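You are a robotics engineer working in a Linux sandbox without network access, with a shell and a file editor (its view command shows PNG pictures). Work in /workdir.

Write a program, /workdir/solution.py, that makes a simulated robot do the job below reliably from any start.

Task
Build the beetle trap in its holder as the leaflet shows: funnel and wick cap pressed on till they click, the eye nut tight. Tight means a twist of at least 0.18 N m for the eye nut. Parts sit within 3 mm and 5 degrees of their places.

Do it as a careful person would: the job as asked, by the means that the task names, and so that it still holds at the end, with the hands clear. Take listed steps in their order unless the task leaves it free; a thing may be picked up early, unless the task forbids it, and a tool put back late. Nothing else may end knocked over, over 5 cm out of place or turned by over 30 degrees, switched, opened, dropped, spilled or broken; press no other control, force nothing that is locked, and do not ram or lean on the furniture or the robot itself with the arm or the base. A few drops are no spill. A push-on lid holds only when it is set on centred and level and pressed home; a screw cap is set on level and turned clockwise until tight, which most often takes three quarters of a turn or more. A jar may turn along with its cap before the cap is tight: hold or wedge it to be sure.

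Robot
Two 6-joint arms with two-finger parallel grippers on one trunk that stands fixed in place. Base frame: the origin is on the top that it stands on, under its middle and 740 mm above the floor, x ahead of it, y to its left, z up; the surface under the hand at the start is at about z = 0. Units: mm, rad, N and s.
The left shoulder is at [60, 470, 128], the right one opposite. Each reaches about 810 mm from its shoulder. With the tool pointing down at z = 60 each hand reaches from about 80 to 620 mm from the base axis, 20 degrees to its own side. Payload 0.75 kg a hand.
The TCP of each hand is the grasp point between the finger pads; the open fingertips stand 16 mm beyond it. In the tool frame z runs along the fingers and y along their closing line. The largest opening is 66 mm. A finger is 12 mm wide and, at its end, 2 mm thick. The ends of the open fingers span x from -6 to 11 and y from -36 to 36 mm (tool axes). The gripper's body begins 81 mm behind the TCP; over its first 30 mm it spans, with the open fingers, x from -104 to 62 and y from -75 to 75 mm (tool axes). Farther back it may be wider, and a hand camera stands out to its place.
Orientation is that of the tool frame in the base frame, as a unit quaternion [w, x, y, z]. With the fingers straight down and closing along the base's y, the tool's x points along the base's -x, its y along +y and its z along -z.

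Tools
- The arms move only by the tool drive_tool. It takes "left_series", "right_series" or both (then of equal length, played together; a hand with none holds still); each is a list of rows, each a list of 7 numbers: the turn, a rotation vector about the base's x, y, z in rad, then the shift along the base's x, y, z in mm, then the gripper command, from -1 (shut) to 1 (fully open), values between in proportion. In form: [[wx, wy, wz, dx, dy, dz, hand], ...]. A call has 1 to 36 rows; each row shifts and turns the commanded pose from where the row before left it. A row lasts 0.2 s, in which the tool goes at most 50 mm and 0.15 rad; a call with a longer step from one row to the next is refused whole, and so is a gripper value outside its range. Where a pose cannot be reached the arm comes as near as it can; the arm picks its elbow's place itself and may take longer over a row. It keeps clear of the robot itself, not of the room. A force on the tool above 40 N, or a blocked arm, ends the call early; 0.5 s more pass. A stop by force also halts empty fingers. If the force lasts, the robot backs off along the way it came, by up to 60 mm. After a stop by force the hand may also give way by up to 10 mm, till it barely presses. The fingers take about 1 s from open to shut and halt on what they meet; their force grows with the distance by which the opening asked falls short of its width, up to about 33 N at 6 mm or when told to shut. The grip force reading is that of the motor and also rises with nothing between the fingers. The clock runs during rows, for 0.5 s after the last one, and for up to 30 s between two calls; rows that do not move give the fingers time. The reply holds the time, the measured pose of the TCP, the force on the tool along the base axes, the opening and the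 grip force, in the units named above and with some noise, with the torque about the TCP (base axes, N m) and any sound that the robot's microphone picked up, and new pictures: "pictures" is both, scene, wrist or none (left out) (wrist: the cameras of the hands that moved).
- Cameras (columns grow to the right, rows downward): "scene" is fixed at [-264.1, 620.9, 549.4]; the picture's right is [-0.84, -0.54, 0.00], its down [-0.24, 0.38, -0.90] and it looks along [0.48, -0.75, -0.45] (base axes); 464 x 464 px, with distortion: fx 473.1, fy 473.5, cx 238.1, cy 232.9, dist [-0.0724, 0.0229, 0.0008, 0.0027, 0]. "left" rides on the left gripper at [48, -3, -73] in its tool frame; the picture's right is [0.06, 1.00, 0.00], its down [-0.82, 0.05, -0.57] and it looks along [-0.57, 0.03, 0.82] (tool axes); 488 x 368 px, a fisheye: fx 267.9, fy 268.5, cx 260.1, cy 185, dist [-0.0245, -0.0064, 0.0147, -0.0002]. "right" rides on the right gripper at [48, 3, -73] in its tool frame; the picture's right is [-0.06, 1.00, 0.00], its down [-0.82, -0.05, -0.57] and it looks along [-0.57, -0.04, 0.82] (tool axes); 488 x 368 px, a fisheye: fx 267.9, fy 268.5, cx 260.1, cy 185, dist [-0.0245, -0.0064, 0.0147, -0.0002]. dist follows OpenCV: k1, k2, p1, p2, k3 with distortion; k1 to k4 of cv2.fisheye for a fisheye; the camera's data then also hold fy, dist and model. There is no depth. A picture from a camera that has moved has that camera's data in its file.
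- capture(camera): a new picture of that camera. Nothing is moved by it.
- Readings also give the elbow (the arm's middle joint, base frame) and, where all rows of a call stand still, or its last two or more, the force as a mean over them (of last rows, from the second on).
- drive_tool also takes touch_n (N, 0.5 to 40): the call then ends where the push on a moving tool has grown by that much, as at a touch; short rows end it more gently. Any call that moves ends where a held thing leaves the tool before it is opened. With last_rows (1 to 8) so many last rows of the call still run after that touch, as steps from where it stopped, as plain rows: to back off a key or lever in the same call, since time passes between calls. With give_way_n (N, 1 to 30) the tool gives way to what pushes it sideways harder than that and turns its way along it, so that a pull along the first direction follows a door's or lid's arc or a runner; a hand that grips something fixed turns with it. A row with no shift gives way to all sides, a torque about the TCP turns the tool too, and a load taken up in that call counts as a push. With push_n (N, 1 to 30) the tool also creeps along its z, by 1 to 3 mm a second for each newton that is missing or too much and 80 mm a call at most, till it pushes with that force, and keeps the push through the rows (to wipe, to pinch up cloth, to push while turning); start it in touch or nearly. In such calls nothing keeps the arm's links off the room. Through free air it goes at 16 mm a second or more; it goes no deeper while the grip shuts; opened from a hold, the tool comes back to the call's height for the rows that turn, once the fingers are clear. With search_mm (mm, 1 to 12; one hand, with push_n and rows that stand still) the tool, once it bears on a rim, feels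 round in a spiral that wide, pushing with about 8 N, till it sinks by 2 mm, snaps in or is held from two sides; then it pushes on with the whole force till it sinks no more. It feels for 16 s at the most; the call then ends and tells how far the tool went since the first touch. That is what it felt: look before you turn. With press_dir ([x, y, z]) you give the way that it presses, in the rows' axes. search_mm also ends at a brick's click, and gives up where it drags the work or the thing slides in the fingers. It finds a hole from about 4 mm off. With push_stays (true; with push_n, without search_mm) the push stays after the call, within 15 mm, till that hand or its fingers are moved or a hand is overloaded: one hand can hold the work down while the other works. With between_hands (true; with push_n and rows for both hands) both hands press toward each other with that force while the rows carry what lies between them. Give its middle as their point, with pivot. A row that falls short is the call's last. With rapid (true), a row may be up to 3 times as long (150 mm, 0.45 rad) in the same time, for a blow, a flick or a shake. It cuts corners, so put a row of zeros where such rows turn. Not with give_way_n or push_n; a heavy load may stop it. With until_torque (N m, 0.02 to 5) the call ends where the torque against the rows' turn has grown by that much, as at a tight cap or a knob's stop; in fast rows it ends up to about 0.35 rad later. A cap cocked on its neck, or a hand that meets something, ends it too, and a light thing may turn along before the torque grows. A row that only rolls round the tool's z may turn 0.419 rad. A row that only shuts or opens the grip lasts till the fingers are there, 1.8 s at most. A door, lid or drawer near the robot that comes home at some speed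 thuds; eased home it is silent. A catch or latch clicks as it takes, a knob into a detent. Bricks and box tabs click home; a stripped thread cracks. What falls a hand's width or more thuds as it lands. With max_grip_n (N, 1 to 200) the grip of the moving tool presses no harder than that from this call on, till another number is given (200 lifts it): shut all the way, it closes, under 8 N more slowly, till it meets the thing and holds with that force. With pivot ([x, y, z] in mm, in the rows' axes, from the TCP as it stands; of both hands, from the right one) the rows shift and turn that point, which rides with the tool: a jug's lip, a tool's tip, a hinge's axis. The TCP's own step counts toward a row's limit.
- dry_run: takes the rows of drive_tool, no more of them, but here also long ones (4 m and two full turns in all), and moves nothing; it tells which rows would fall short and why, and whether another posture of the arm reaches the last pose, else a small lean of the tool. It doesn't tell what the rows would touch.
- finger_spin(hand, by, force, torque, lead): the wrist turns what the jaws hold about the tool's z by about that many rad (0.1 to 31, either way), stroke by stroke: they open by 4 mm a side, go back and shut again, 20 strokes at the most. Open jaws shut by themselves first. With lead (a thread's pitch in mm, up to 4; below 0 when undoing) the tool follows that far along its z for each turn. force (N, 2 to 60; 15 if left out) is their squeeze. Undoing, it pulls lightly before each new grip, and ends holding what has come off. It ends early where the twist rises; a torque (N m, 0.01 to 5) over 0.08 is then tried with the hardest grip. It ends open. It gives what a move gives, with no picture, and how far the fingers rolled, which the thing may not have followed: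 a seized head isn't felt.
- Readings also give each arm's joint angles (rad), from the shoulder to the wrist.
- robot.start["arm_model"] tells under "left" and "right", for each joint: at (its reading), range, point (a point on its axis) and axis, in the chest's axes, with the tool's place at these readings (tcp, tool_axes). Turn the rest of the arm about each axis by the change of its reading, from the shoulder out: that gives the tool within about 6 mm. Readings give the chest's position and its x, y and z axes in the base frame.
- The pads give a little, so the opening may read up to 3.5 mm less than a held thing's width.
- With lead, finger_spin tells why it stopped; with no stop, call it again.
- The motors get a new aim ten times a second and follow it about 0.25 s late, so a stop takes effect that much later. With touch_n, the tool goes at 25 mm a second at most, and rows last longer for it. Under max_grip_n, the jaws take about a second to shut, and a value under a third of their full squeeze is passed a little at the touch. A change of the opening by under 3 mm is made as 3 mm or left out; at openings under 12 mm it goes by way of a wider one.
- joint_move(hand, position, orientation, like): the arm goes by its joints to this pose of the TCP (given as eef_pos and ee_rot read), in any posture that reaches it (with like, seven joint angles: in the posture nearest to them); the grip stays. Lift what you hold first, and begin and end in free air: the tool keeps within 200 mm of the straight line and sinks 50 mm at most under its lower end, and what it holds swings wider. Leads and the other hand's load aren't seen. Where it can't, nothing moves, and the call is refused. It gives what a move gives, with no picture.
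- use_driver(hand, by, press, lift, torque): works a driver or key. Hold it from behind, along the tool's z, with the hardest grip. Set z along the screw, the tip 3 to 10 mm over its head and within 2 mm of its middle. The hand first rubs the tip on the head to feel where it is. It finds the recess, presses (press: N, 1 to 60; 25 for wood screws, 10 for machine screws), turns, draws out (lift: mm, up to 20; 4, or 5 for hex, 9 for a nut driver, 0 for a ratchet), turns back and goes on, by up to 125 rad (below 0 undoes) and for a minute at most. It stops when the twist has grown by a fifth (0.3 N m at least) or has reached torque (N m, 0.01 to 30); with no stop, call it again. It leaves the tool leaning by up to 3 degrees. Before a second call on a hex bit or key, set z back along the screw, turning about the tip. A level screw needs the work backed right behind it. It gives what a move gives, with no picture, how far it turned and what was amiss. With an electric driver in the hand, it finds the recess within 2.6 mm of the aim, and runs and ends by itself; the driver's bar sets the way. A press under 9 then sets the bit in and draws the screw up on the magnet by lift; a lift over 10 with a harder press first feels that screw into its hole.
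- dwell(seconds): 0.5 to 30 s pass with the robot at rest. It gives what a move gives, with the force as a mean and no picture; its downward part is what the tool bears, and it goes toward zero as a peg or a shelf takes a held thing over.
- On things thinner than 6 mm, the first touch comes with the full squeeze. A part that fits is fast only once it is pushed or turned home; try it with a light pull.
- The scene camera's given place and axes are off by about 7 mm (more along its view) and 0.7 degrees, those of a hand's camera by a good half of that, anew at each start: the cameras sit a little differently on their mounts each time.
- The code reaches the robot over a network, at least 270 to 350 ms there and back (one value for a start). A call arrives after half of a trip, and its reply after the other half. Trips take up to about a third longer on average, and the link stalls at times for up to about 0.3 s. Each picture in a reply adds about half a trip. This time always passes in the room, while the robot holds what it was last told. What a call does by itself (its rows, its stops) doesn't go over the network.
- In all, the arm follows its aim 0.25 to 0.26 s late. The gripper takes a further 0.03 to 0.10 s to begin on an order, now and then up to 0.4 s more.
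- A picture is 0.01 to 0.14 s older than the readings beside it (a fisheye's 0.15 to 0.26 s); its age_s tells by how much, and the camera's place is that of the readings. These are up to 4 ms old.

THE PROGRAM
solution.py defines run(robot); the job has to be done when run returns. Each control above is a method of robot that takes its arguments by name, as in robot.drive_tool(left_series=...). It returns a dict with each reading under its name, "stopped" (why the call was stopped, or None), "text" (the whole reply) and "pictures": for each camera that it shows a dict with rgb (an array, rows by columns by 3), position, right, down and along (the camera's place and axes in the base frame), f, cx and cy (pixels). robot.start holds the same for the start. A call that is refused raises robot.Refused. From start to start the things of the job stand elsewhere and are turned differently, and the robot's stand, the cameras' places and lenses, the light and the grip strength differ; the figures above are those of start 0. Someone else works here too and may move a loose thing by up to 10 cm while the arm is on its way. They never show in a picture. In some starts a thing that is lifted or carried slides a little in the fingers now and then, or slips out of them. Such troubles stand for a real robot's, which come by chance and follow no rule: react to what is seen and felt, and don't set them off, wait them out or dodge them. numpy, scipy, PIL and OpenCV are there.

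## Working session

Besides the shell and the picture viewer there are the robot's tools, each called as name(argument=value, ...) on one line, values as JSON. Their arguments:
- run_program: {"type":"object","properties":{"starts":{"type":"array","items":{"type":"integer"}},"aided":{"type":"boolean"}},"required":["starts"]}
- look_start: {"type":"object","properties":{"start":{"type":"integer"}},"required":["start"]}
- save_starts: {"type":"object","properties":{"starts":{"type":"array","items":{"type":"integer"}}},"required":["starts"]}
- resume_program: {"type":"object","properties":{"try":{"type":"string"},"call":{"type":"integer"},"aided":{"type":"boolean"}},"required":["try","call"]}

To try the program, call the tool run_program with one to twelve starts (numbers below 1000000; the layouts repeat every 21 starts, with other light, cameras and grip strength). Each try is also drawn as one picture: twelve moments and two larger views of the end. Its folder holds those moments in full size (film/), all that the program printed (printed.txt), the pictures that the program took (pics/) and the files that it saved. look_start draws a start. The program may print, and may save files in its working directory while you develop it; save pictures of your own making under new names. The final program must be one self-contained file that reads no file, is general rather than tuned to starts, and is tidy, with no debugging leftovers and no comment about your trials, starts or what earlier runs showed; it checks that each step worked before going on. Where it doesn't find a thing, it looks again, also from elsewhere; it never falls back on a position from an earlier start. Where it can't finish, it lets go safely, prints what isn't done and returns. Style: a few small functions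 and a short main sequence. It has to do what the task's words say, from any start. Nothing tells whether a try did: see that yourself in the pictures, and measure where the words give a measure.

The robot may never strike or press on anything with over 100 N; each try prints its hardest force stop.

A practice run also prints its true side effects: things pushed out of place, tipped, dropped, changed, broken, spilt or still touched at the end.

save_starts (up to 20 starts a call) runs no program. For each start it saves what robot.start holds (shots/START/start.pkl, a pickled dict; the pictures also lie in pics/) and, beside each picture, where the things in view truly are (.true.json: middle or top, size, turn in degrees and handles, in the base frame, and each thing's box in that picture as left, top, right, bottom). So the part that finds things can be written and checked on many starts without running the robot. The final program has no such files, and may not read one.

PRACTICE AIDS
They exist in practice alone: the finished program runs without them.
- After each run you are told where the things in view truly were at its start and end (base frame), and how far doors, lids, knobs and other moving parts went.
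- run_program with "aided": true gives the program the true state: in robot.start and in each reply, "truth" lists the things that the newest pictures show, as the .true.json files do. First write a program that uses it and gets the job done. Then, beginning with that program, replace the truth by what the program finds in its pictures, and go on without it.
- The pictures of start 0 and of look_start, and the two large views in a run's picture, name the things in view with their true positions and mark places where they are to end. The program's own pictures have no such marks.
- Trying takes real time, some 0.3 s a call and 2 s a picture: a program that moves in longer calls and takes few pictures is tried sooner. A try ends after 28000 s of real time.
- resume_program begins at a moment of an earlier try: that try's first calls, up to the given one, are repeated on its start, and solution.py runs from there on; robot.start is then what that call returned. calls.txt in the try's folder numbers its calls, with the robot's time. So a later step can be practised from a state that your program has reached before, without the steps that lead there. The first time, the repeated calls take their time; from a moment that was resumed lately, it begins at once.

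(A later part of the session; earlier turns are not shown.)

```bash
cd /workdir && sed -n 560,1130p solution.py
```

```text
def learn_looks(arm, views):
    """Find the wood's colour in this camera, and mask the fingers: they are dark in every view."""
    bright = np.percentile([v.rgb.max(2) for v in views], 70, axis=0)
    fingers = (bright < .62 * np.median(bright[:100, 100:])).astype(np.uint8)
    fingers = cv2.dilate(fingers, np.ones((9, 9), np.uint8)) > 0
    from_above = [view.light_and_chroma()[1][~fingers] for view in views if view.pose[2, 2] < -.9]
    arm.wood = np.median(np.concatenate(from_above), 0)
    for view in views:
        view.masked = fingers


def grain_map(view, grid):
    """The wood grain as seen from straight above, and where this view shows it."""
    light, chroma = view.light_and_chroma()
    wood = (abs(chroma - view.arm.wood - [.02, -.03]) < [.11, .15]).all(2) & ~view.masked
    wood = cv2.morphologyEx(wood.astype(np.uint8), cv2.MORPH_CLOSE, np.ones((3, 3), np.uint8))
    wood = cv2.erode(wood, np.ones((5, 5), np.uint8), borderValue=0)
    uv = np.concatenate([view.pixels(rows) for rows in np.array_split(grid, 16)], dtype=np.float32)
    near = ((grid - np.float32(view.pose[:3, 3])) ** 2).sum(2) < 700 * view.pose[2, 3]
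    shown = (cv2.remap(wood, uv, None, cv2.INTER_NEAREST) * near).astype(np.float32)
    grey = cv2.remap(light + chroma[..., 0] / 2, uv, None, cv2.INTER_LINEAR) * shown
    fine, coarse = (cv2.GaussianBlur(grey, (0, 0), s) / (cv2.GaussianBlur(shown, (0, 0), s) + 1e-6)
                    for s in (.8, 3.5))
    return np.uint8(128.5 + 3000 * np.clip(fine - coarse, -.04, .04) * shown), shown > 0


def match_patch(patch, window):
    """Offset of a patch from the middle of a window and that offset's weights, or None."""
    score = cv2.matchTemplate(window, patch, cv2.TM_CCOEFF_NORMED)
    _, best, _, (x, y) = cv2.minMaxLoc(score)
    if best < .45 or min(x, y) < 1 or max(x, y) > len(score) - 2:
        return None
    s = score[y - 1:y + 2, x - 1:x + 2].astype(float)
    twist = (s[0, 2] + s[2, 0] - s[2, 2] - s[0, 0]) / 4
    peak = np.array([[2 * best - s[1, 2] - s[1, 0], twist], [twist, 2 * best - s[2, 1] - s[0, 1]]])
    if np.linalg.eigvalsh(peak)[0] < .005:
        return None
    offset = np.linalg.solve(peak, [s[1, 2] - s[1, 0], s[2, 1] - s[0, 1]]) / 2 + [x, y] - len(score) // 2
    return offset, np.linalg.cholesky(peak * 10 / (1.02 - best)).T


def grain_ties(views, step, reach, half=18):
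    """Spots of the table seen in two views: the views' numbers, both rays, and weights."""
    grid, pad, ties = table_grid(step), half + reach, []
    maps, shown = zip(*(grain_map(view, grid) for view in views))
    full = [cv2.blur(np.float32(s), (2 * half + 1,) * 2)[pad:-pad:half + 4, pad:-pad:half + 4] > .7 for s in shown]
    for i, j in itertools.combinations(range(len(views)), 2):
        for a, b in np.argwhere(full[i] & full[j]) * (half + 4) + pad:
            match = match_patch(maps[i][a - half:a + half + 1, b - half:b + half + 1],
                                maps[j][a - pad:a + pad + 1, b - pad:b + pad + 1])
            if match:
                rays = [carry(inv(views[i].pose), grid[a, b]),
                        carry(inv(views[j].pose), grid[a, b] + [*match[0] * step, 0])]
                ties.append(((i, j), rays, match[1] / step))
    return [np.array(column) for column in zip(*ties)]


def tie_misfit(views, pairs, rays, weights):
    """How far apart the rays of each tie meet the table, and how that changes with the views' poses."""
    poses = np.array([view.pose for view in views])[pairs]
    d = np.einsum("nkij,nkj->nki", poses[..., :3, :3], rays)
    d *= (-poses[..., 2, 3] / d[..., 2])[..., None]
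    spots = poses[..., :2, 3] + d[..., :2]
    along = np.concatenate([np.broadcast_to(np.eye(2), (len(d), 2, 2, 2)), -d[..., :2, None] / d[..., 2:, None]], 3)
    slopes = weights[:, None] @ np.concatenate([along, np.cross(d[:, :, None], along)], 3)
    J, n = np.zeros((len(d), 2, len(views), 6)), np.arange(len(d))
    J[n, :, pairs[:, 0]], J[n, :, pairs[:, 1]] = slopes[:, 0], -slopes[:, 1]
    return np.einsum("nij,nj->ni", weights, spots[:, 0] - spots[:, 1]), J.reshape(2 * len(d), -1)


def apply_errors(arms, views, errors):
    """Hand out the arms' and the views' errors; returns how the views' poses change with them."""
    n = len(ERROR_SIZES)
    slopes = np.eye(6 * len(views), len(errors), 2 * n).reshape(len(views), 6, -1)
    for k, view in enumerate(views):
        own = slice(n * arms.index(view.arm), n * arms.index(view.arm) + n)
        view.arm.errors = errors[own]
        pose = view.pose_for(errors[own])
        view.pose = nudge(pose, errors[2 * n + 6 * k:][:6])
        slopes[k, :, own] = np.array([gap(pose, view.pose_for(errors[own] + d)) for d in np.eye(n) * 1e-4]).T * 1e4
    return slopes.reshape(6 * len(views), -1)


def calibrate(arms, views):
    """Find the errors of the readings that make all views of the table's grain agree."""
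    for arm in arms:
        learn_looks(arm, [view for view in views if view.arm is arm])
    sizes = np.r_[ERROR_SIZES, ERROR_SIZES, np.tile([.2] * 3 + [.001] * 3, len(views))]
    x = np.zeros(len(sizes))
    for step, reach, widths in ((2.5, 22, [20, 15, 10, 7, 5, 4, 3, 2, 2]), (2, 8, [5, 4, 3, 2, 1.5, 1.5]),
                                (1.25, 4, [2, 1.5, 1, 1, 1])):
        ties = grain_ties(views, step, reach)
        for width in widths:
            B = apply_errors(arms, views, x * sizes) * sizes
            misfit, J = tie_misfit(views, *ties)
            weighted = J.T * np.repeat(.5 / (1 + (misfit ** 2).sum(1) / width ** 2) ** 2, 2)
            x -= np.linalg.solve(B.T @ (weighted @ J) @ B + np.eye(len(x)), B.T @ (weighted @ misfit.ravel()) + x)
        apply_errors(arms, views, x * sizes)
    if np.median(np.linalg.norm(misfit, axis=1)) > 1.5:
        raise Trouble("the views of the table do not agree")


# ---------------------------------------------------------------- fitting shapes to pictures

GLOSSY = "brown"


class Thing:
    """Something on the table, or a piece of the robot.

    sure: the merit that proves a find; joined: it is part of the trap by now; slot: where it is in the rack;
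    twin: a thing that it may be taken for.
    """

    def __init__(self, name, shape, colour=None, pose=None, sure=.45):
        self.name, self.shape, self.colour, self.pose, self.sure = name, shape, colour, pose, sure
        self.joined, self.last_pose, self.slot, self.twin = False, None, None, None

    @property
    def middle(self):
        return carry(self.pose, self.shape.middle)

    @property
    def lost(self):
        return self.pose is None and self.last_pose is not None

    def hides(self, eye, points):
        local = inv(self.pose)
        return self.shape.hides(carry(local, eye), carry(local, points))


def sample(image, uv):
    return cv2.remap(image, uv.astype(np.float32), None, cv2.INTER_LINEAR, borderMode=cv2.BORDER_REPLICATE)


def seen_edges(view, thing, others):
    """The thing's edge samples in plain sight: points, pixels, outward normals there, and shares."""
    eye, shape, R = view.pose[:3, 3], thing.shape, thing.pose[:3, :3]
    k = shape.outline(carry(inv(thing.pose), eye))
    points = carry(thing.pose, shape.points[k])
    free = view.shows(view.pixels(points)) & (np.linalg.norm(points - eye, axis=1) > 45)
    for other in others:
        if other is not thing and free.any():
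            free[free] = ~other.hides(eye, points[free])
    k, points = k[free], points[free]
    uv = view.pixels(points)
    normals = unit(view.pixels(points + .1 * shape.tangents[k] @ R.T) - uv)[:, ::-1] * [1, -1]
    outward = view.pixels(points + .1 * shape.sides[k].sum(1) @ R.T) - uv
    return points, uv, normals * np.where((normals * outward).sum(1) < 0, -1, 1)[:, None], shape.share[k]


def find_edges(view, colour, uv, normals, reach):
    """Offset of the likeliest edge along each normal, and how clear it is."""
    s = np.arange(-reach - 1, reach + 1.1, .5)
    across = uv[:, None] + normals[:, None] * s[:, None]
    along = (normals[:, ::-1] * [1, -1])[:, None]
    profile = sum(sample(view.tones(), across + along * a) for a in (-1, 0, 1)) / 3
    slope = np.linalg.norm(profile[:, 2:] - profile[:, :-2], axis=2)
    before, here, after = slope[:, :-2], slope[:, 1:-1], slope[:, 2:]
    within = across[:, 2:-2] - 1.7 * normals[:, None]
    inside = colour == GLOSSY or np.maximum(sample(view.likeness(colour), within),
                                            .6 * sample(view.bleached(colour), within))
    clear = np.clip((here - .12) / .45, 0, 1) * (here >= before) * (here >= after) * (.25 + .75 * inside)
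    best = np.arange(len(uv)), (clear * np.exp(-1.4 * (s[2:-2] / reach) ** 2)).argmax(1)
    fine = .25 * (before - after)[best] / np.minimum((before + after - 2 * here)[best], -1e-6)
    return s[2:-2][best[1]] + np.clip(fine, -.5, .5), clear[best]


class Slack:
    """How far things and views may be off together: mm along and degrees about the axes of a pose."""

    def __init__(self, members, axes, shifts, turns):
        self.members, self.axes = members, axes
        self.sizes = np.r_[np.broadcast_to(shifts, 3), np.broadcast_to(turns, 3) * DEG]

    def slopes(self, points, directions):
        """How far the points go along the directions for each of the six ways to be off."""
        R = self.axes[:3, :3]
        return np.c_[directions @ R, np.cross(points - self.axes[:3, 3], directions) @ R] * self.sizes

    def apply(self, step):
        for member in self.members:
            member.pose = self.axes @ nudge(shift(), step * self.sizes) @ inv(self.axes) @ member.pose


def loose(things, across, up, tilt, yaw):
    return Slack(things, shift(*things[0].middle), (across, across, up), (tilt, tilt, yaw))


def things_in(slacks):
    return list(dict.fromkeys(m for slack in slacks for m in slack.members if isinstance(m, Thing)))


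def edges_of(view, slacks, others):
    """For each thing that has slack: its edges in the view, and how they shift as the slack is used."""
    things = things_in(slacks)
    for thing in things:
        points, uv, normals, share = seen_edges(view, thing, dict.fromkeys([*things, *others, *view.hands]))
        if len(points):
            g = np.array([((view.pixels(points + .01 * d) - uv) * normals).sum(1) * 100 for d in np.eye(3)]).T
            J = [((thing in s.members) - (view in s.members)) * s.slopes(points, g) for s in slacks]
            yield thing, uv, normals, share, np.hstack(J)


Fit = collections.namedtuple("Fit", "score support poses")


def refine(slacks, views, others, reaches, view_slack=(.4, .1), guess=()):
    """Where the things' edges lie on the pictures' edges, setting out from a guess at the slack's use.

    support is the share of each thing's edges that was found; the score also counts the slack that was used.
    """
    things = things_in(slacks)
    homes = {member: member.pose for member in [*things, *views]}
    slacks = slacks + [Slack([view], view.pose, *view_slack) for view in views]
    used = np.r_[guess, np.zeros(6 * len(slacks) - len(guess))]
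    for reach in reaches:
        use_slack(homes, slacks, used)
        blocks, counts = [], {thing: np.array([0., 5.]) for thing in things}
        for view in views:
            for thing, uv, normals, share, J in edges_of(view, slacks, others):
                offsets, clear = find_edges(view, thing.colour, uv, normals, reach)
                blocks.append((offsets, clear * share, J))
                counts[thing] += (clear * share) @ np.exp(-offsets ** 2 / 1.5), share.sum()
        if not blocks:
            break
        offsets, weights, J = (np.concatenate(column) for column in zip(*blocks))
        step = np.zeros(len(used))
        for width in np.array([1, .7, .5, .35, .3]) * reach:
            weighted = J.T * (weights / (1 + ((offsets - J @ step) / width) ** 2) ** 2)
            step = np.linalg.solve(weighted @ J + np.eye(len(used)), weighted @ offsets - used)
        used = used + step
    use_slack(homes, slacks, used)
    result = Fit(sum(.4 * (found - .3 * sought) for found, sought in counts.values()) - used @ used / 2,
                 {thing: found / sought for thing, (found, sought) in counts.items()},
                 {member: member.pose for member in homes})
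    use_slack(homes, [], [])
    return result


def use_slack(homes, slacks, used):
    for member, home in homes.items():
        member.pose = home
    for slack, own in zip(slacks, np.reshape(used, (-1, 6))):
        slack.apply(own)


def guesses(slacks, views, tries):
    """Ways for the first thing to be off, ever farther: at random, and step by step where it swings freely."""
    first = things_in(slacks)[0]
    sizes = np.concatenate([s.sizes * (first in s.members and not set(views) & set(s.members)) for s in slacks])
    swings = np.eye(len(sizes))[(np.arange(len(sizes)) % 6 > 2) & (sizes > 5 * DEG)]
    for attempt in range(tries):
        guess = (sizes > 0) * RANDOM.normal(size=len(sizes)) * min(.4 * attempt, 3)
        yield guess
        yield from .3 * guess + np.r_[swings, -swings] * .8 * (attempt + 1)


def fit(slacks, views, others, tries=4, enough=.62, view_slack=(1.2, .25)):
    """The best of several refinements, the first of them from where the things are thought to be."""
    best = refine(slacks, views, others, (4, 3, 3, 2, 2), view_slack)
    for guess in guesses(slacks, views, tries):
        trial = refine(slacks, views, others, (12, 9, 7, 5, 4, 3, 2, 2), view_slack, guess)
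        best = max(best, trial, key=lambda f: f.score)
        if best.support[things_in(slacks)[0]] > enough:
            break
    return best


def adopt(result):
    for thing in result.support:
        thing.pose = result.poses[thing]


# ---------------------------------------------------------------- searching for things

TABLE = np.array([[-60., -700.], [720., 450.]])


def grounded(shape, pose):
    """The pose shifted so that the shape touches the table, with its middle over the origin."""
    return shift(*-carry(pose, shape.middle)[:2], -carry(pose, shape.points)[:, 2].min()) @ pose


def resting(shape, tilt=0., spin=0., floor=0.):
    return shift(z=floor) @ grounded(shape, about(X_AXIS, tilt) @ about(Z_AXIS, spin))


def colour_maps(views, colour, others):
    """For each view: the colour's likeness and a weight, nil where other things are in the way."""
    maps = []
    for view in views:
        free = (~view.masked).astype(np.uint8)
        for other in [*others, *view.hands]:
            points = carry(inv(view.pose) @ other.pose, other.shape.cloud)
            if points[:, 2].min() > 5:
                cv2.fillConvexPoly(free, cv2.convexHull(view.lens.pixels(points).astype(np.int32)), 0)
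        free = free * (1 - view.bleached(colour))
        maps.append((view, np.uint8(255 * np.dstack([view.likeness(colour) * free, free]))))
    return maps


def occupancy(maps, points):
    """In what share of the views each point shows in the colour."""
    sums = np.zeros((*points.shape[:2], 2), np.float32)
    for view, image in maps:
        local = carry(inv(view.pose), points).astype(np.float32)
        weight = np.minimum(1, (350 ** 2 / (local ** 2).sum(2)) ** 2) / 255
        sums += cv2.remap(image, view.lens.pixels(local).astype(np.float32), None, cv2.INTER_LINEAR) * weight[..., None]
    return sums[..., 0] / (sums[..., 1] + .15)


def outline_scores(maps, shape, rest, places):
    """How well the colour fills the shape, and no more than it, at each place (x, y, yaw)."""
    core, halo = carry(rest, shape.core), carry(rest, shape.halo)
    local = np.r_[core, halo[halo[:, 2] > 0]]
    flat = (local[:, 0] + 1j * local[:, 1]) * np.exp(1j * places[:, 2:]) + places[:, :1] + 1j * places[:, 1:2]
    filled = occupancy(maps, np.dstack([flat.real, flat.imag, local[:, 2] + 0 * flat.real]))
    return filled[:, :len(core)].mean(1) - (filled[:, len(core):] ** 2).mean(1)


def likely_places(maps, shape, rest, area, step, count=2000):
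    """Places (x, y, yaw) drawn where a patch of the colour stands out."""
    cells = np.dstack(np.meshgrid(*[np.arange(low, high, step) for low, high in area.T]))
    heights = np.percentile(carry(rest, shape.core)[:, 2], [20, 60])
    filled = np.mean([occupancy(maps, np.dstack([cells, 0 * cells[..., 0] + z])) for z in heights], 0)
    patch, around = (cv2.GaussianBlur(filled, (0, 0), s * shape.radius / step, borderType=cv2.BORDER_CONSTANT)
                     for s in (.3, 1.5))
    odds = np.maximum(patch - around, 1e-3).ravel().astype(float) ** 3
    return np.c_[RANDOM.choice(cells.reshape(-1, 2), count, p=odds / odds.sum()), RANDOM.uniform(0, 2 * np.pi, count)]


def likely_poses(maps, shape, rest, area, count=3):
    """The best few poses, well apart, for a shape that rests so within the area; with their scores."""
    step = np.clip(shape.radius / 4, 4, 25)
    places = likely_places(maps, shape, rest, area, step)
    scores, found = outline_scores(maps, shape, rest, places), []
    while len(found) < count and len(places) and scores.max() > max([.08] + [.4 * f[0] for f in found]):
        near = np.linalg.norm(places[:, :2] - places[scores.argmax(), :2], axis=1) < .4 * shape.radius + 8
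        best = places[near][np.argsort(-scores[near])[:8]]
        for across, yaw in ((1, .5), (.8, .3), (.5, .2), (.3, .15), (.1, 3), (.2, .1), (.1, .05)):
            tries = np.r_[best, np.repeat(best, 14, 0)]
            tries[len(best):] += RANDOM.normal(size=(14 * len(best), 3)) * [across * step, across * step, yaw]
            tried = outline_scores(maps, shape, rest, tries)
            best = tries[np.argsort(-tried)[:8]]
        found.append((tried.max(), shift(*best[0, :2]) @ turn([0, 0, best[0, 2]]) @ rest))
        places, scores = places[~near], scores[~near]
    return found


def facing(views, point, count=8):
    """The nearest of the views that show the point."""
    views = [view for view in views if view.shows(view.pixels(point))]
    return sorted(views, key=lambda view: np.linalg.norm(view.pose[:3, 3] - point))[:count]


def search(thing, rests, views, others, area, lean):
    """The thing's likeliest pose within the area, some lean degrees off a rest; and a merit for it, up to 1."""
    maps, best = colour_maps(views, thing.colour, others), (0., None)
    tries = sorted((f for rest in rests for f in likely_poses(maps, thing.shape, rest, area)), key=lambda f: -f[0])
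    for score, pose in tries[:5]:
        if score > .55 * tries[0][0]:
            trial = Thing(thing.name, thing.shape, thing.colour, pose)
            reaches = (12, 10, 8, 7) * (lean > 1) + (6, 5, 4, 3, 2, 2)
            result = refine([loose([trial], 6, lean, lean, 10)], facing(views, trial.middle), others, reaches)
            best = max(best, (np.sqrt(score * result.support[trial]), result.poses[trial]), key=lambda b: b[0])
    return best


# ---------------------------------------------------------------- reach and clearance

LONGEST, NEAREST = 596., 95.  # the wrist from the shoulder, and ahead of its upright axis
DOWN = about(Y_AXIS, 180)
PARKED = np.array([0, -40, 115, 0, 95, 0]) * DEG


class NoWay(Trouble):
    """No free way was found, and nothing has moved."""


def ease(q):
    """How far (mm, roughly) a posture is from the arm's limits; below zero it is beyond them."""
    out, _, up = links(np.zeros(3), np.r_[0, q[1:]])[2][:3, 3]
    return min(LONGEST - np.hypot(out, up), out - NEAREST, 150 * min(*(q - LOWEST), *(HIGHEST - q), 2.2 - abs(q[3])))


@functools.lru_cache(64)
def hand_points(width):
    """Points on the hand, each with the room that it wants beyond the fingers' own."""
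    fingers = [carry(finger.pose, finger.shape.cloud) for finger in fingers_at(np.eye(4), width)]
    points = np.concatenate([PALM.cloud, *fingers])
    return points, 5 * ramp(points[:, 2], -20, -100)


def off_foot(q, width):
    """The robot keeps the hand some 10 mm from a column round the arm's foot; this is the room that is left."""
    hand = hand_points(round(width))[0]
    x, y, z = carry(links((0, 0, 128), q)[3], hand[hand[:, 0] > -45]).T
    return min(np.hypot(np.maximum(np.hypot(x, y) - radius, 0), np.maximum(z - top, 0)).min() / 2 - 2.5
               for radius, top in ((105, 76), (70, 170)))


class Space:
    """What an arm has to keep clear of. A lost part may stand anywhere, so the hand does not sink to its height."""

    def __init__(self, arm, without=(), alone=False, extra=()):
        lowest = carry(arm.pose, hand_points(round(arm.width))[0])[:, 2].min() - 20
        heights = [min(lowest, np.ptp(thing.shape.points[:, 2])) for thing in arm.things if thing.lost]
        self.arm, self.floor = arm, max([0., *heights])
        things = [t for t in arm.things if t.pose is not None and t not in without and t is not arm.load]
        things += [*extra, *([] if alone else arm.other.body())]
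        self.tree = cKDTree(np.concatenate([carry(t.pose, t.shape.cloud) for t in things]))

    def around(self, points, spare=0.):
        distance = self.tree.query(points, distance_upper_bound=32)[0]
        return min(20., (np.minimum(distance, points[:, 2] + 2 - self.floor) - spare).min())

    def rooms(self, q, width, load=None):
        """The room (mm, 20 at most) around the fingers, the palm, the arm and the load, and within the arm."""
        upper, fore = links(self.arm.shoulder, q + self.arm.errors[:6])[:2]
        tool, (hand, spare), n = self.arm.tool_at(q), hand_points(round(width)), len(PALM.cloud)
        hand, palm = carry(tool, hand), carry(inv(fore) @ tool, PALM.cloud[PALM.cloud[:, 2] > -141])
        return np.array([self.around(hand[n:], spare[n:]), self.around(hand[:n], spare[:n]),
                         self.around(np.r_[carry(upper, UPPER_LINK.cloud), carry(fore, FORE_LINK.cloud)], 10.),
                         20. if load is None else self.around(carry(tool, load)), off_foot(q, width),
                         np.linalg.norm(palm - np.clip(palm * X_AXIS, 0, 260), axis=1).min() - 30])

    def clearance(self, q, width):
        return self.rooms(q, width).min()

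    def room(self, stops):
        """The least of ease and clearance over several poses of the tool, each with its opening."""
        postures = [self.arm.joints_at(pose) for pose, _ in stops]
        room = min(ease(q) + 3 for q in postures)
        if any(effort(a, b) > 600 for a, b in itertools.pairwise(postures)):
            return -1.
        for q, (_, width) in zip(postures, stops):
            if room > 0:
                room = min(room, self.clearance(q, width))
        return room


def random_via(arm, start, end, scatter):
    """A posture somewhere between two others; every other one keeps the hand as tilted as it is at either end."""
    via = start + (end - start) * RANDOM.uniform() + [0, -.15, -.05, 0, 0, 0] + RANDOM.normal(size=6) * scatter
    if RANDOM.uniform() < .5:
        return via
    tool = arm.tool_at((start, end)[RANDOM.integers(2)]) @ shift(z=-RANDOM.uniform(0, 100))
    towards = (arm.tool_at(via) - tool)[:3, 3] * RANDOM.uniform()
    return arm.joints_at(nudge(tool, np.r_[towards, 0, 0, RANDOM.normal() * 2 * scatter]))


class Route:
    """Finds postures that lead to the end, clear of everything; the open vial is not tipped on the way."""

    def __init__(self, arm, end):
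        self.arm, self.start, self.end, self.space, self.room = arm, arm.joints, end, Space(arm), 16.
        load = arm.load and carry(arm.hold, arm.load.shape.cloud[::2])
        self.hand = max(arm.width, (arm.fingers + 1) * OPEN / 2), load
        self.steepest = max(self.tipped(self.start), self.tipped(end)) + 30
        rooms = [(q, self.space.rooms(q, *self.hand)) for q in (self.start, end)]
        self.narrows = [(q, np.maximum(np.minimum(room, 5), room.min()) - 1.5) for q, room in rooms]

    def tipped(self, q):
        return tilt_of(self.arm.tool_at(q) @ self.arm.hold) if self.arm.load and self.arm.load.shape is VIAL else 0

    def free(self, q, spare=0.):
        """Near either end, less room will do if there is no more at that end."""
        least = np.minimum(*(room + .06 * effort(q, end) for end, room in self.narrows))
        return self.tipped(q) < self.steepest and all(
            self.space.rooms(q, *self.hand) >= np.minimum(least, self.room) + spare)

    def passable(self, a, b):
        return all(self.free(q) for q in RANDOM.permutation(swing(a, b, 18.)))

    def shortened(self, way):
        k = next((k for k in range(len(way) - 1, 1, -1) if self.passable(way[0], way[k])), 1)
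        return way[1:] and [way[k], *self.shortened(way[k:])]

    def stops(self):
        if self.passable(self.start, self.end):
            return [self.end]
        trees = [[self.start]], [[self.end]]
        for attempt in range(2000):
            self.room = max(11., 16 - attempt / 180)
            via = random_via(self.arm, self.start, self.end, min(.1 + attempt / 150, .7))
            if attempt > 100 and attempt % 2:
                tree = trees[RANDOM.integers(2)]
                tip = tree[RANDOM.integers(len(tree) // 2, len(tree))][-1]
                via = random_via(self.arm, tip, tip, RANDOM.uniform(.05, .4))
            if ease(via) > 0 and self.free(via, 2.):
                reached = [self.grow(tree, via) for tree in trees]
                if all(reached):
                    return self.shortened(reached[0] + reached[1][-2::-1])
        raise NoWay(f"the {self.arm.side} arm finds no free way")

    def grow(self, tree, via):
        """Lengthen one of the tree's ways to the posture, if that can be done."""
        for way in sorted(tree, key=lambda way: effort(way[-1], via))[:2]:
            if self.passable(way[-1], via):
                tree.append(way + [via])
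                return tree[-1]


def travel(arm, end):
    arm.goal = arm.joints
    stops = [arm.joints, *Route(arm, end).stops()]
    path = [q for a, b in itertools.pairwise(stops) for q in swing(a, b, 22. if arm.load else 32.) + [b]]
    if not arm.play(path, afresh=True):
        raise Trouble(f"the {arm.side} arm was stopped on its way")
    if apart(arm.pose, arm.tool_at(arm.aim - arm.lead(end)))[0] > 16:
        arm.start_afresh()
        arm.play(swing(arm.goal, end))


def park(arm):
    if effort(arm.joints, PARKED) > 60:
        try:
            travel(arm, PARKED)
        except NoWay:
            travel(arm.other, PARKED)
            travel(arm, PARKED)


# ---------------------------------------------------------------- choosing where to look from

def viewpoints(arm, target, distances, avoid=(), rises=(5, 25, 45, 70)):
    """Places around the target from which the arm can look at it, with the fingers open."""
    space, camera = Space(arm, extra=avoid), shift(*-arm.camera_in_tool()[:3, 3])
    hands, now = arm.other.body(), arm.joints
    for rise, distance in itertools.product(rises, distances):
        for heading in np.arange(RANDOM.uniform(0, 15), 360, 15 / np.cos(rise * DEG)):
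            way = carry(about(Z_AXIS, heading) @ about(Y_AXIS, -rise), X_AXIS)
            tools = [frame(Z_AXIS, -way, target + way * distance) @ about(Z_AXIS, roll) @ about(Y_AXIS, 20) @ camera
                     for roll in range(0, 360, 45)]
            postures = [q for q in (joints_for(arm.shoulder, tool) - arm.errors[:6] for tool in tools)
                        if ease(q) > 12]
            postures = sorted(postures, key=lambda q: effort(now, q) + 150 * abs(q[3]))[:4]
            q = next((q for q in postures if space.clearance(q, OPEN) > 16), None)
            if q is not None:
                yield Viewpoint(arm, q, OPEN, hands)


def worth(view, slacks, others):
    """How much the view would tell about each way to be off: its information matrix."""
    unsure = slacks + [Slack([view], view.pose, 1.2, .25)]
    total = np.eye(6 * len(unsure)) + sum(J.T * share * .1 @ J for *_, share, J in edges_of(view, unsure, others))
    return np.linalg.inv(np.linalg.inv(total)[:-6, :-6]) - np.eye(6 * len(slacks))


def observe(arm, target, slacks, others, count, taken, avoid):
    """Pictures from where they best tell how the first thing with slack lies to the second, or to the table."""
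    part, base = (things_in(slacks) + [None])[:2]
    points = np.repeat(carry(part.pose, part.shape.core), 3, 0)
    directions = np.tile(np.eye(3), (len(part.shape.core), 1))
    G = np.hstack([((part in s.members) - (base in s.members)) * s.slopes(points, directions) for s in slacks])
    told = np.eye(6 * len(slacks)) + sum(worth(view, slacks, others) for view in taken)
    places = list(viewpoints(arm, target, (130, 190), avoid))
    if len(places) < 6:
        places += viewpoints(arm, target, (160, 220, 260), avoid)
    offers, views = {place: worth(place, slacks, others) for place in places}, []
    while offers and len(views) < count:
        now = arm.joints
        place = min(offers, key=lambda p: np.log(np.trace(np.linalg.solve(told + offers[p], G.T @ G)))
                    + effort(now, p.joints) / 3000 + sum(200 / (50 + effort(v.joints, p.joints)) / 4 for v in views))
        offer = offers.pop(place)
        with contextlib.suppress(NoWay):
            views.append(look_from(arm, place.joints))
            told += offer
```

```bash
cd /workdir && sed -n 1130,1620p solution.py
```

```text
            told += offer
    return views


def look_from(arm, posture):
    arm.fingers = 1.
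    travel(arm, posture)
    return arm.look()


# ---------------------------------------------------------------- the kit

Grip = collections.namedtuple("Grip", "pose width cost")


def pinches(point, width, yaws, leans, depth=4., cost=0.):
    """Grips in a part's axes: the pads meet at the point, and the hand leans by so many degrees."""
    return [Grip(shift(*point) @ about(Z_AXIS, yaw) @ DOWN @ about(Y_AXIS, lean) @ shift(-3, 0, -depth), width, cost)
            for yaw in yaws for lean in leans]


def opening(grip):
    return min(OPEN, grip.width + 13)


def reachable(shape, grips):
    """Those of the grips that the open hand gets to without touching the shape."""
    tree = cKDTree(shape.cloud)
    return [grip for grip in grips if all(
        tree.query(carry(grip.pose @ shift(z=back), hand_points(opening(grip))[0]), distance_upper_bound=3)[0].min() > 2
        for back in (0, -15, -30))]


class Part(Thing):
    """rests: how it usually lies about; falls: how else it may land; stands: how it may be set down."""

    def __init__(self, name, shape, colour, sure, grips, rests, falls=(), stands=None, squeeze=200, spare_grips=()):
        super().__init__(name, shape, colour, sure=sure)
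        self.grips, self.spare_grips, self.squeeze = reachable(shape, grips), spare_grips, squeeze
        self.rests, self.falls = ([resting(shape, *lie) for lie in lies] for lies in (rests, falls))
        self.stands = self.rests[:1] if stands is None else [resting(shape, *lie) for lie in stands]
        self.round = shape in (VIAL, CAP, NUT, ROOF)


def make_fin(name, slot):
    grips = [grip for x, z in ((-18, 112), (2, 112), (23, 112), (18, 88), (-15, 70), (2, 62), (18, 52))
             for grip in pinches((x, 0, z), 3., (0, 180), range(-95, 96, 10), 0.)]
    by_edges = [Grip(frame(way * Z_AXIS, side * Y_AXIS, (-4.75, 0, 21)) @ shift(-3, 0, -14), 56.5, 5.)
                for way in (1, -1) for side in (1, -1)]
    spares = [grip for x, z, lean in ((-16, 20, 180), (14, 60, 95), (-14, 60, -95), (0, 108, 0))
              for grip in pinches((x, 0, z), 3., (0,), (lean,), 0.) + pinches((x, 0, z), 3., (180,), (-lean,), 0.)]
    fin = Part(name, FIN, "red", .42, grips + by_edges, [], [(90,), (-90,)], [], spare_grips=spares)
    fin.slot = slot
    return fin


def make_roof():
    """Upside down, it is taken between its rim and the vial's hole, or by the rim, and turned over from hand to hand."""
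    by_knob = pinches((0, 0, 20), 32., range(0, 360, 20), range(-30, 31, 10), 11.)
    by_faces = [Grip(about(Z_AXIS, angle) @ frame(way * Y_AXIS, -X_AXIS, (72, 0, 6)) @ shift(-3), 12., 0.)
                for angle in (135, 75, 195) for way in (1, -1)]
    roof = Part("roof", ROOF, "red", .42, by_knob, [(0,)], [(180,)], spare_grips=by_faces)
    roof.grips += pinches((45.2, -45.2, 9.5), 29., (45, 225), (165, 180, 195), 12.5)
    for angle in range(0, 360, 45):
        roof.grips += pinches(carry(about(Z_AXIS, angle), (0, 77, 3)), 3.7, (angle, angle + 180), (180,), 12., 4.)
    return roof


def make_nut():
    grips = (pinches((0, 0, 9.5), 20., (0, 180), range(-20, 21, 5), 9.)
             + pinches((0, 0, 9.5), 20., (90, 270), [*range(-130, -39, 5), *range(40, 131, 5)], 9.)
             + pinches((0, 0, 9.5), 20., (70, 110, 250, 290), [*range(-120, -39, 10), *range(40, 121, 10)], 11., 3.))
    by_eye = [grip for x in (-12.8, 12.8) for grip in pinches((x, 0, 32.5), 6.2, (90, 270), (-76, 76), 11.5, 6.)]
    return Part("nut", NUT, "pale", .52, grips + by_eye, [(104,), (0,)])


def make_cap():
    grips = (pinches((0, 0, 8.5), 22., range(0, 360, 30), range(-30, 31, 10), 11.)
             + pinches((0, 0, 8), 22., range(0, 360, 30), (-130, -50, 50, 130), 11., 1.))
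    return Part("cap", CAP, "pale", .58, grips, [(0,)], [(90,), (157,)], [(0,), (90,)])


def make_parts():
    square, round_, upright = range(0, 360, 90), range(0, 360, 30), [(0,)]
    cap, nut = make_cap(), make_nut()
    cap.twin, nut.twin = nut, cap
    return [
        make_roof(),
        *[make_fin(f"fin {k}", slot) for k, slot in enumerate(SLOTS, 1)],
        Part("funnel", FUNNEL, "red", .42, pinches((0, 0, 125), 20.6, square, range(-90, 91, 15), 0.),
             [(0,), (54,)], [(117, 0), (117, 30), (117, 60)]),
        Part("jar", JAR, "pale", .42, pinches((0, 0, 58), 54., square, range(-60, 61, 15))
             + pinches((0, 0, 38), 54., square, (-135, 135), cost=3.), upright, [(90,), (180,)], [(0,), (90,)], 20),
        Part("strainer", STRAINER, "pale", .43, pinches((0, 0, 53), 9.4, round_, range(-40, 41, 10), 10.)
             + pinches((0, 0, 47), 9.4, round_, (-75, -60, 60, 75), 12., 1.), upright, [(110,)]),
        cap, nut,
        Part("vial", VIAL, "amber", .3, pinches((0, 0, 46), 26., round_, range(-60, 61, 15), 12.5), upright, [(83,)])]


def fixtures():
    return [Thing("mast foot", MAST_FOOT, pose=shift()), Thing("mast", MAST, pose=shift()),
            Thing("left foot", ARM_FOOT, pose=shift(60, 470)), Thing("right foot", ARM_FOOT, pose=shift(60, -470))]


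def named(things, name):
    return next(thing for thing in things if thing.name == name)


def known(things, but=None):
    return [thing for thing in things if thing.pose is not None and thing is not but]


# ---------------------------------------------------------------- finding things

SURVEY = {
    "left": [(-25, -25, 110, -35, 95, -35), (-25, -15, 105, -35, 65, -120), (-45, 10, 75, -35, 80, -150),
             (-35, 10, 70, -40, 120, -100), (-55, 20, 50, -25, 115, -60), (-105, -20, 110, 40, 105, -75),
             (-105, -40, 120, 35, 75, 145), (-70, 10, 70, 35, 85, 80), (-65, 25, 40, 20, 110, 110),
             (-55, 20, 55, 35, 115, 140), (30, -45, 120, -30, 85, 85)],
    "right": [(85, -40, 115, -40, 95, -110), (85, -20, 105, -30, 105, -90), (70, 10, 75, -30, 75, -125),
              (55, 15, 55, -30, 120, -115), (25, -20, 110, -40, 85, -75), (-10, 0, 75, -20, 110, -120),
              (-30, -30, 115, 40, 95, 65), (-30, 10, 65, 20, 105, 145), (-40, -45, 125, 15, 60, 145),
              (30, 25, 45, 35, 110, 130), (55, 25, 45, 35, 100, 85), (80, -30, 115, -35, 100, 95),
              (65, -40, 115, 35, 85, 50), (60, -15, 100, 30, 105, 35)]}


def first_survey(arms):
    """Pictures of the whole table, from high above all that stands on it."""
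    for arm in arms:
        arm.glide(shift(z=max(0., 275 - arm.pose[2, 3])) @ arm.pose)
    views = []
    arms[1].play(swing(arms[1].goal, PARKED))
    for arm in arms:
        for posture in SURVEY[arm.side]:
            arm.play(swing(arm.goal, np.array(posture) * DEG), rest=2)
            views.append(arm.look())
    return views


def survey(arms):
    """Pictures of the whole table, from those places that are clear of what has been built."""
    views = []
    for arm in arms:
        park(arm.other)
        for posture in np.array(SURVEY[arm.side]) * DEG:
            if Space(arm).clearance(posture, OPEN) > 18:
                with contextlib.suppress(NoWay):
                    views.append(look_from(arm, posture))
    return views


def around(point, reach):
    return np.clip([point[:2] - reach, point[:2] + reach], *TABLE)


def turn_roof(roof, views):
    """Only its holes tell how the roof is turned."""
    views = facing(views, roof.middle)
    ways = [Thing("holes", ROOF_HOLES, GLOSSY, roof.pose @ about(Z_AXIS, angle)) for angle in range(0, 360, 8)]
    fits = [(refine([Slack([way], way.pose, .3, (0, 0, 5))], views, [roof], (3, 2, 2)), way) for way in ways]
    best, way = max(fits, key=lambda pair: pair[0].score)
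    roof.pose = best.poses[way]


def find(thing, rests, views, others, area=TABLE, lean=.5):
    """Search the views for the thing; tells if it was found beyond doubt, and only then sets its pose."""
    merit, pose, twin = 0., None, thing.twin
    for _ in range(3):
        if merit < thing.sure + .08:
            merit, pose = max((merit, pose), search(thing, rests, views, others, area, lean), key=lambda f: f[0])
    if merit <= thing.sure:
        return False
    if twin and twin.pose is None:
        twin_merit, twin_pose = search(twin, twin.rests, views, others, around(pose[:3, 3], 25), .5)
        if twin_merit > merit:
            twin.pose = twin_pose
            return find(thing, rests, views, [*others, twin], area, lean)
    thing.pose = pose
    if thing.shape is ROOF:
        turn_roof(thing, views)
    return True


def find_part(part, rests, views, things):
    """Search near the part's last place, then the whole table, and then in and on the holder."""
    others, holder = known(things, part), named(things, "holder")
    areas = [TABLE] if part.last_pose is None else [around(part.last_pose[:3, 3], 170), TABLE]
    if any(find(part, rests, views, others, area) for area in areas) or holder.pose is None:
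        return
    others.remove(holder)
    for floor, reach in ((8, 24), (36, 60)) if part.shape.radius < 40 else ():
        if find(part, [shift(z=floor) @ rest for rest in rests], views, others, around(holder.middle, reach)):
            return


def find_rack(views, things):
    """The fins that are still in the rack show where it is, and the rack which way they point."""
    rack, fins = named(things, "rack"), [thing for thing in things if thing.slot is not None]
    slots = np.array([fin.slot for fin in fins])
    tops = Thing("fin tops", Shape([box(-33, 33, y - 1.5, y + 1.5, 44, 132) for y in slots - slots.mean()], 4.),
                 "red", sure=.36)
    if not find(tops, [resting(tops.shape, floor=44)], views, [t for t in known(things, rack) if t not in fins]):
        return
    views = facing(views, tops.middle)
    ways = [Thing("rack", RACK, "brown", tops.pose @ Q @ shift(y=-slots.mean())) for Q in QUARTERS[::2]]
    rack.pose = max(ways, key=lambda way: refine([loose([way], .5, .1, .1, .3)], views, [tops], (3, 2)).score).pose
    for fin in fins:
        fin.pose = rack.pose @ shift(0, fin.slot, 8)


def find_all(views, things):
    """Find what is missing, big things first, so that they are not taken for small ones."""
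    for name in ("roof", "rack", "funnel", "holder", "leaflet", "jar", "strainer", "cap", "nut", "vial"):
        thing = named(things, name)
        if thing.pose is not None:
            continue
        if name == "rack":
            find_rack(views, things)
        elif isinstance(thing, Part):
            find_part(thing, thing.rests, views, things)
        elif find(thing, [resting(thing.shape)], views, known(things)) and name == "holder":
            thing.pose = max((thing.pose @ Q for Q in QUARTERS), key=lambda pose: pose[0, 0])


def insist_on(thing):
    """A thing that is still missing is a trouble, and the next look for it is less strict."""
    if thing.pose is None:
        thing.sure *= .88
        raise Trouble(f"the {thing.name} is not to be seen")


def find_site(arms, things):
    """Nothing is moved before all that is big enough to be in the way has been found."""
    big = [thing for thing in things if thing.shape.radius > 50]
    if any(thing.pose is None for thing in big):
        find_all(survey(arms), things)
    for thing in big:
        insist_on(thing)


def shows_at(part, pose, views, things):
    """Whether the views show the part at or near this pose; if so, that becomes its pose."""
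    trial = Thing(part.name, part.shape, part.colour, pose)
    result = fit([loose([trial], 3, 1, 1, 3)], facing(views, trial.middle), known(things, part), 3, .5, (.6, .15))
    if result.support[trial] > part.sure:
        part.pose = result.poses[trial]
    return result.support[trial] > part.sure


def look_around(arm, part):
    """A few pictures of the part's last place, from above and from several sides."""
    park(arm.other)
    point, distance = part.last_pose[:3, 3] * [1, 1, 0], 220 + 2 * part.shape.radius
    places, views = list(viewpoints(arm, point, (distance,), rises=(55,))), []
    for place in places[::len(places) // 4 + 1]:
        with contextlib.suppress(NoWay):
            views.append(look_from(arm, place.joints))
    return views


def find_again(arms, part, hunches):
    """Look for a lost part: where it may well be, then lying any way up, and then leaning on something."""
    views, things = survey(arms), arms[0].things
    for arm in arms if part.lost else ():
        views += look_around(arm, part)
    if part.slot is not None:
        find_rack(views, things)
    if part.pose is None and not any(shows_at(part, pose, views, things) for pose in hunches):
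        find_part(part, part.rests + part.falls, views, things)
    if part.lost:
        spot = part.last_pose[:3, 3] * [1, 1, 0]
        leaning = [grounded(part.shape, turn(rotvec)) for rotvec in Rotation.random(50, RANDOM).as_rotvec()]
        find(part, leaning, facing(views, spot, 16), known(things), around(spot, 170), 10)
    insist_on(part)


# ---------------------------------------------------------------- planning a part's way to its seat
# A way is the list of a part's poses from free air to where it is left.

APPROACH = 70.
Move = collections.namedtuple("Move", "arm grip way")


def down_to(pose):
    return [shift(z=50) @ pose, pose]


def slant(tool):
    return np.arccos(np.clip(-tool[2, 2], -1, 1)) / DEG


@functools.cache
def hand_tree(width):
    return cKDTree(hand_points(width)[0])


def hands_meet(giver, taker):
    """Whether two hands are in each other's way as one takes a part over from the other."""
    tree = hand_tree(opening(giver))
    poses = [shift(z=a) @ inv(giver.pose) @ taker.pose @ shift(z=-b) for a, b in ((0, 0), (0, 35), (35, 0))]
    return any(tree.query(carry(pose, tree.data), distance_upper_bound=12)[0].min() < 12 for pose in poses)


class Planner:
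    """Chooses arms and grips that move a part with the most room to spare."""

    def __init__(self, arms, part):
        self.arms, self.part, self.rooms = arms, part, {}
        self.spaces = {arm: Space(arm, [part], alone=True) for arm in arms}
        self.held = [(arm, Grip(inv(arm.hold), arm.held_width, 0.)) for arm in arms if arm.load is part]

    def room(self, arm, grip, way):
        """Room for a hand that holds the part along the way, and comes or goes at its end."""
        key = arm, id(grip), np.array(way).tobytes()
        if key not in self.rooms:
            held = [(pose @ grip.pose, grip.width) for pose in way]
            free = [(held[-1][0] @ shift(z=-back), opening(grip)) for back in (0, APPROACH / 2, APPROACH)]
            self.rooms[key] = self.spaces[arm].room(held + free) if slant(held[-1][0]) < 110 else -1.
        return self.rooms[key]

    def moves(self, start, ways):
        """Feasible moves with their costs and merits, the cheapest first; start or ways may be None."""
        held, options = self.held if start is self.part.pose else [], []
        hands = held or itertools.product(self.arms, self.part.grips)
        for (arm, grip), way in itertools.product(hands, ways or [None]):
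            legs = ([] if way is None else [way]) + ([] if start is None or held else [down_to(start)])
            cost = grip.cost + sum(slant(leg[-1] @ grip.pose) for leg in legs) / 40 + (arm.side == "left")
            options.append((cost, legs, Move(arm, grip, way)))
        for cost, legs, move in sorted(options, key=lambda option: option[0]):
            if all(self.room(move.arm, move.grip, leg) > 1.5 for leg in legs):
                yield cost, min([7.] + [self.room(move.arm, move.grip, leg) for leg in legs]) - cost, move

    def best(self, start, ways):
        best = -np.inf, None
        for cost, merit, move in self.moves(start, ways):
            if 7 - cost <= best[0]:
                break
            best = max(best, (merit, move), key=lambda b: b[0])
        return best[1]

    def is_free(self, pose):
        points, holder = carry(pose, self.part.shape.cloud), named(self.arms[0].things, "holder")
        return (self.spaces[self.arms[0]].tree.query(points)[0].min() > 35
                and np.linalg.norm(points[:, :2] - holder.pose[:2, 3], axis=1).min() > 110)

    def places(self, ways, later=None):
        """Ways down to free places from which the part can go on along one of the ways (in a later planner's world)."""
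        later, found, stands = later or self, [], self.part.stands or [grounded(self.part.shape, self.part.pose)]
        for _ in range(200):
            stand = stands[RANDOM.integers(len(stands))]
            pose = shift(*RANDOM.uniform([130, -450], [480, 150])) @ about(Z_AXIS, RANDOM.uniform(0, 360)) @ stand
            if len(found) < 12 and self.is_free(pose) and next(later.moves(pose, ways), None):
                found.append(down_to(pose))
        return found

    def over_table(self, ways, later=None):
        """The first of the moves that lead to one of the ways by setting the part down in between."""
        for _ in range(2):
            ways, later = self.places(ways, later), None
            move = ways and self.best(self.part.pose, ways)
            if move or not ways:
                return move

    def meeting(self, giver, taker):
        """A pose in the air where one hand can take the part from the other, or None."""
        if hands_meet(giver.grip, taker.grip):
            return None
        a, b = giver.grip.pose[:3, 2], taker.grip.pose[:3, 2] + .01 * giver.grip.pose[:3, 0]
        own, across = inv(frame(a - b, a + b, self.part.shape.middle)), taker.arm.shoulder - giver.arm.shoulder
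        poses = [frame(unit(across) + RANDOM.normal(size=3) * .3, [.3, 0, -1] + RANDOM.normal(size=3) * .4,
                       RANDOM.uniform([200, -100, 170], [420, 150, 330])) @ own for _ in range(150)]
        eases = [min(ease(joints_for(move.arm.shoulder, pose @ move.grip.pose)) for move in (giver, taker))
                 for pose in poses]
        for k in np.argsort(eases)[::-1][:25]:
            load = carry(poses[k], self.part.shape.cloud)
            if eases[k] > 25 and self.spaces[giver.arm].around(load) > 19 and all(
                    self.room(move.arm, move.grip, [poses[k]]) > 14 for move in (giver, taker)):
                return poses[k]

    def chain(self, giver, takers, handovers):
        """Moves from the giver to one of the takers with so many handovers in the air, or None."""
        spares = [Move(giver.arm.other, grip, None) for grip in self.part.spare_grips if takers]
        for taker in takers if handovers == 1 else spares:
            pose = self.meeting(giver, taker)
            rest = pose is not None and ([taker] if handovers == 1 else self.chain(taker, takers, handovers - 1))
            if rest:
                return [giver._replace(way=[pose]), *rest]

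    def relay(self, ways):
        """Moves from hand to hand, the last along one of the ways; or None."""
        givers, takers = ([move for *_, move in sorted(self.moves(*ends), key=lambda m: -m[1])]
                          for ends in ((self.part.pose, None), (None, ways)))
        for handovers, tries in ((1, [takers[:8], takers[8:]]), (2, [takers[:8]]), (3, [takers[:8]])):
            for some, giver in itertools.product(tries, givers if handovers == 1 else givers[:10]):
                moves = self.chain(giver, [t for t in some if (t.arm is giver.arm) == (handovers == 2)], handovers)
                if moves:
                    return moves


# ---------------------------------------------------------------- taking things and setting them down

def holds(arm, width):
    return max(width - 5, .6) < arm.width < width + 2.5


def spinning(part):
    """Neither the table nor the fingers keep a round part from turning about its axis."""
    return Slack([part], part.pose, 0, (0, 0, {NUT: 10, STRAINER: 8, ROOF: 3}.get(part.shape, 0)))


def in_hand(arm):
    """How the load may have slid between the pads."""
    return [Slack([arm.load], arm.pose, (3, .5, 3), (.5, 6, .5)), spinning(arm.load)]


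def recheck(arm, part):
    """Look if the part is still where it was thought to be, and correct its pose."""
    if part is arm.other.load:
        slacks = [loose([part], 2, 2, 1, 1), Slack([part], arm.other.pose, 0, (8, 3, 2) if part.shape is ROOF else 0)]
    elif part.slot is not None:
        fins = [thing for thing in known(arm.things) if thing.slot is not None]
        slacks = [Slack([part], part.pose, (1, .3, .1), (1, .2, .3)),
                  loose([*fins, named(arm.things, "rack")], 3, 1, .3, 1.5)]
    else:
        slacks = [loose([part], 4, .7, .7, 6), spinning(part)]
    result = fit(slacks, [arm.look()], known(arm.things), 8, view_slack=(.2, .05))
    if result.support[part] < (min(part.sure, .45) if part.last_pose is None and part.slot is None else .3):
        raise Trouble("the handover failed") if arm.other.load else Lost(part, "is not where it was")
    adopt(result)
    if part is arm.other.load:
        arm.other.carry(part, inv(arm.other.pose) @ part.pose)


def watch_hold(arm):
    """Correct the hold by what the own camera shows of it."""
    result = fit(in_hand(arm), [arm.look()], known(arm.things) + arm.body(), 6, view_slack=(.4, .1))
    if result.support[arm.load] > .33:
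        arm.carry(arm.load, inv(arm.pose) @ result.poses[arm.load])


def give_up_grip(arm, part, grip):
    """Draw back after a miss; grips like this one become less welcome, most of all if the arm was held up."""
    empty, penalty = arm.width < .6, 2 if arm.fingers == -1 else 5
    arm.set_fingers(opening(grip))
    arm.move(part.pose @ grip.pose @ shift(z=-APPROACH))
    part.grips = [g._replace(cost=g.cost + penalty * (apart(g.pose, grip.pose)[1] < 25)) for g in part.grips]
    if empty and not arm.other.load:
        raise Lost(part, "was not between the fingers")
    raise Trouble(f"the hand missed the {part.name}")


def grasp(arm, part, grip):
    arm.fingers = 1.
    travel(arm, arm.joints_at(part.pose @ grip.pose @ shift(z=-APPROACH)))
    planned, planned_tool = part.pose, part.pose @ grip.pose
    recheck(arm, part)
    if part.round and abs(inv(grip.pose)[1, 3]) < 1:
        grip = grip._replace(pose=turn([0, 0, -gap(shift(), inv(planned) @ part.pose)[5]]) @ grip.pose)
    if max(apart(planned_tool, part.pose @ grip.pose)) > 14:
        raise Trouble(f"the {part.name} has shifted")
    arm.set_fingers(opening(grip))
    if all(arm.move(part.pose @ grip.pose @ shift(z=-back)) for back in (25, 8, 0)):
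        arm.set_fingers(0., max_grip_n=part.squeeze)
    if not holds(arm, grip.width):
        give_up_grip(arm, part, grip)
    slip = gap(shift(), inv(arm.pose) @ part.pose @ grip.pose) * [1, 0, 1, 0, 1, 0]
    arm.carry(part, nudge(shift(), slip) @ inv(grip.pose))
    arm.held_width, part.slot = grip.width, None


def take(arm, part, grip):
    park(arm.other)
    if arm.load is not part:
        grasp(arm, part, grip)
        arm.glide(shift(z=50) @ arm.pose)


def take_over(arm, grip, pose):
    giver, part = arm.other, arm.other.load
    travel(giver, giver.joints_at(pose @ inv(giver.hold)))
    try:
        grasp(arm, part, grip)
        let_go(giver)
    finally:
        giver.move(giver.pose @ shift(z=-35))


def let_go(arm):
    """Open the fingers a little and draw them back."""
    arm.set_fingers(arm.width + 12)
    arm.carry(None)
```

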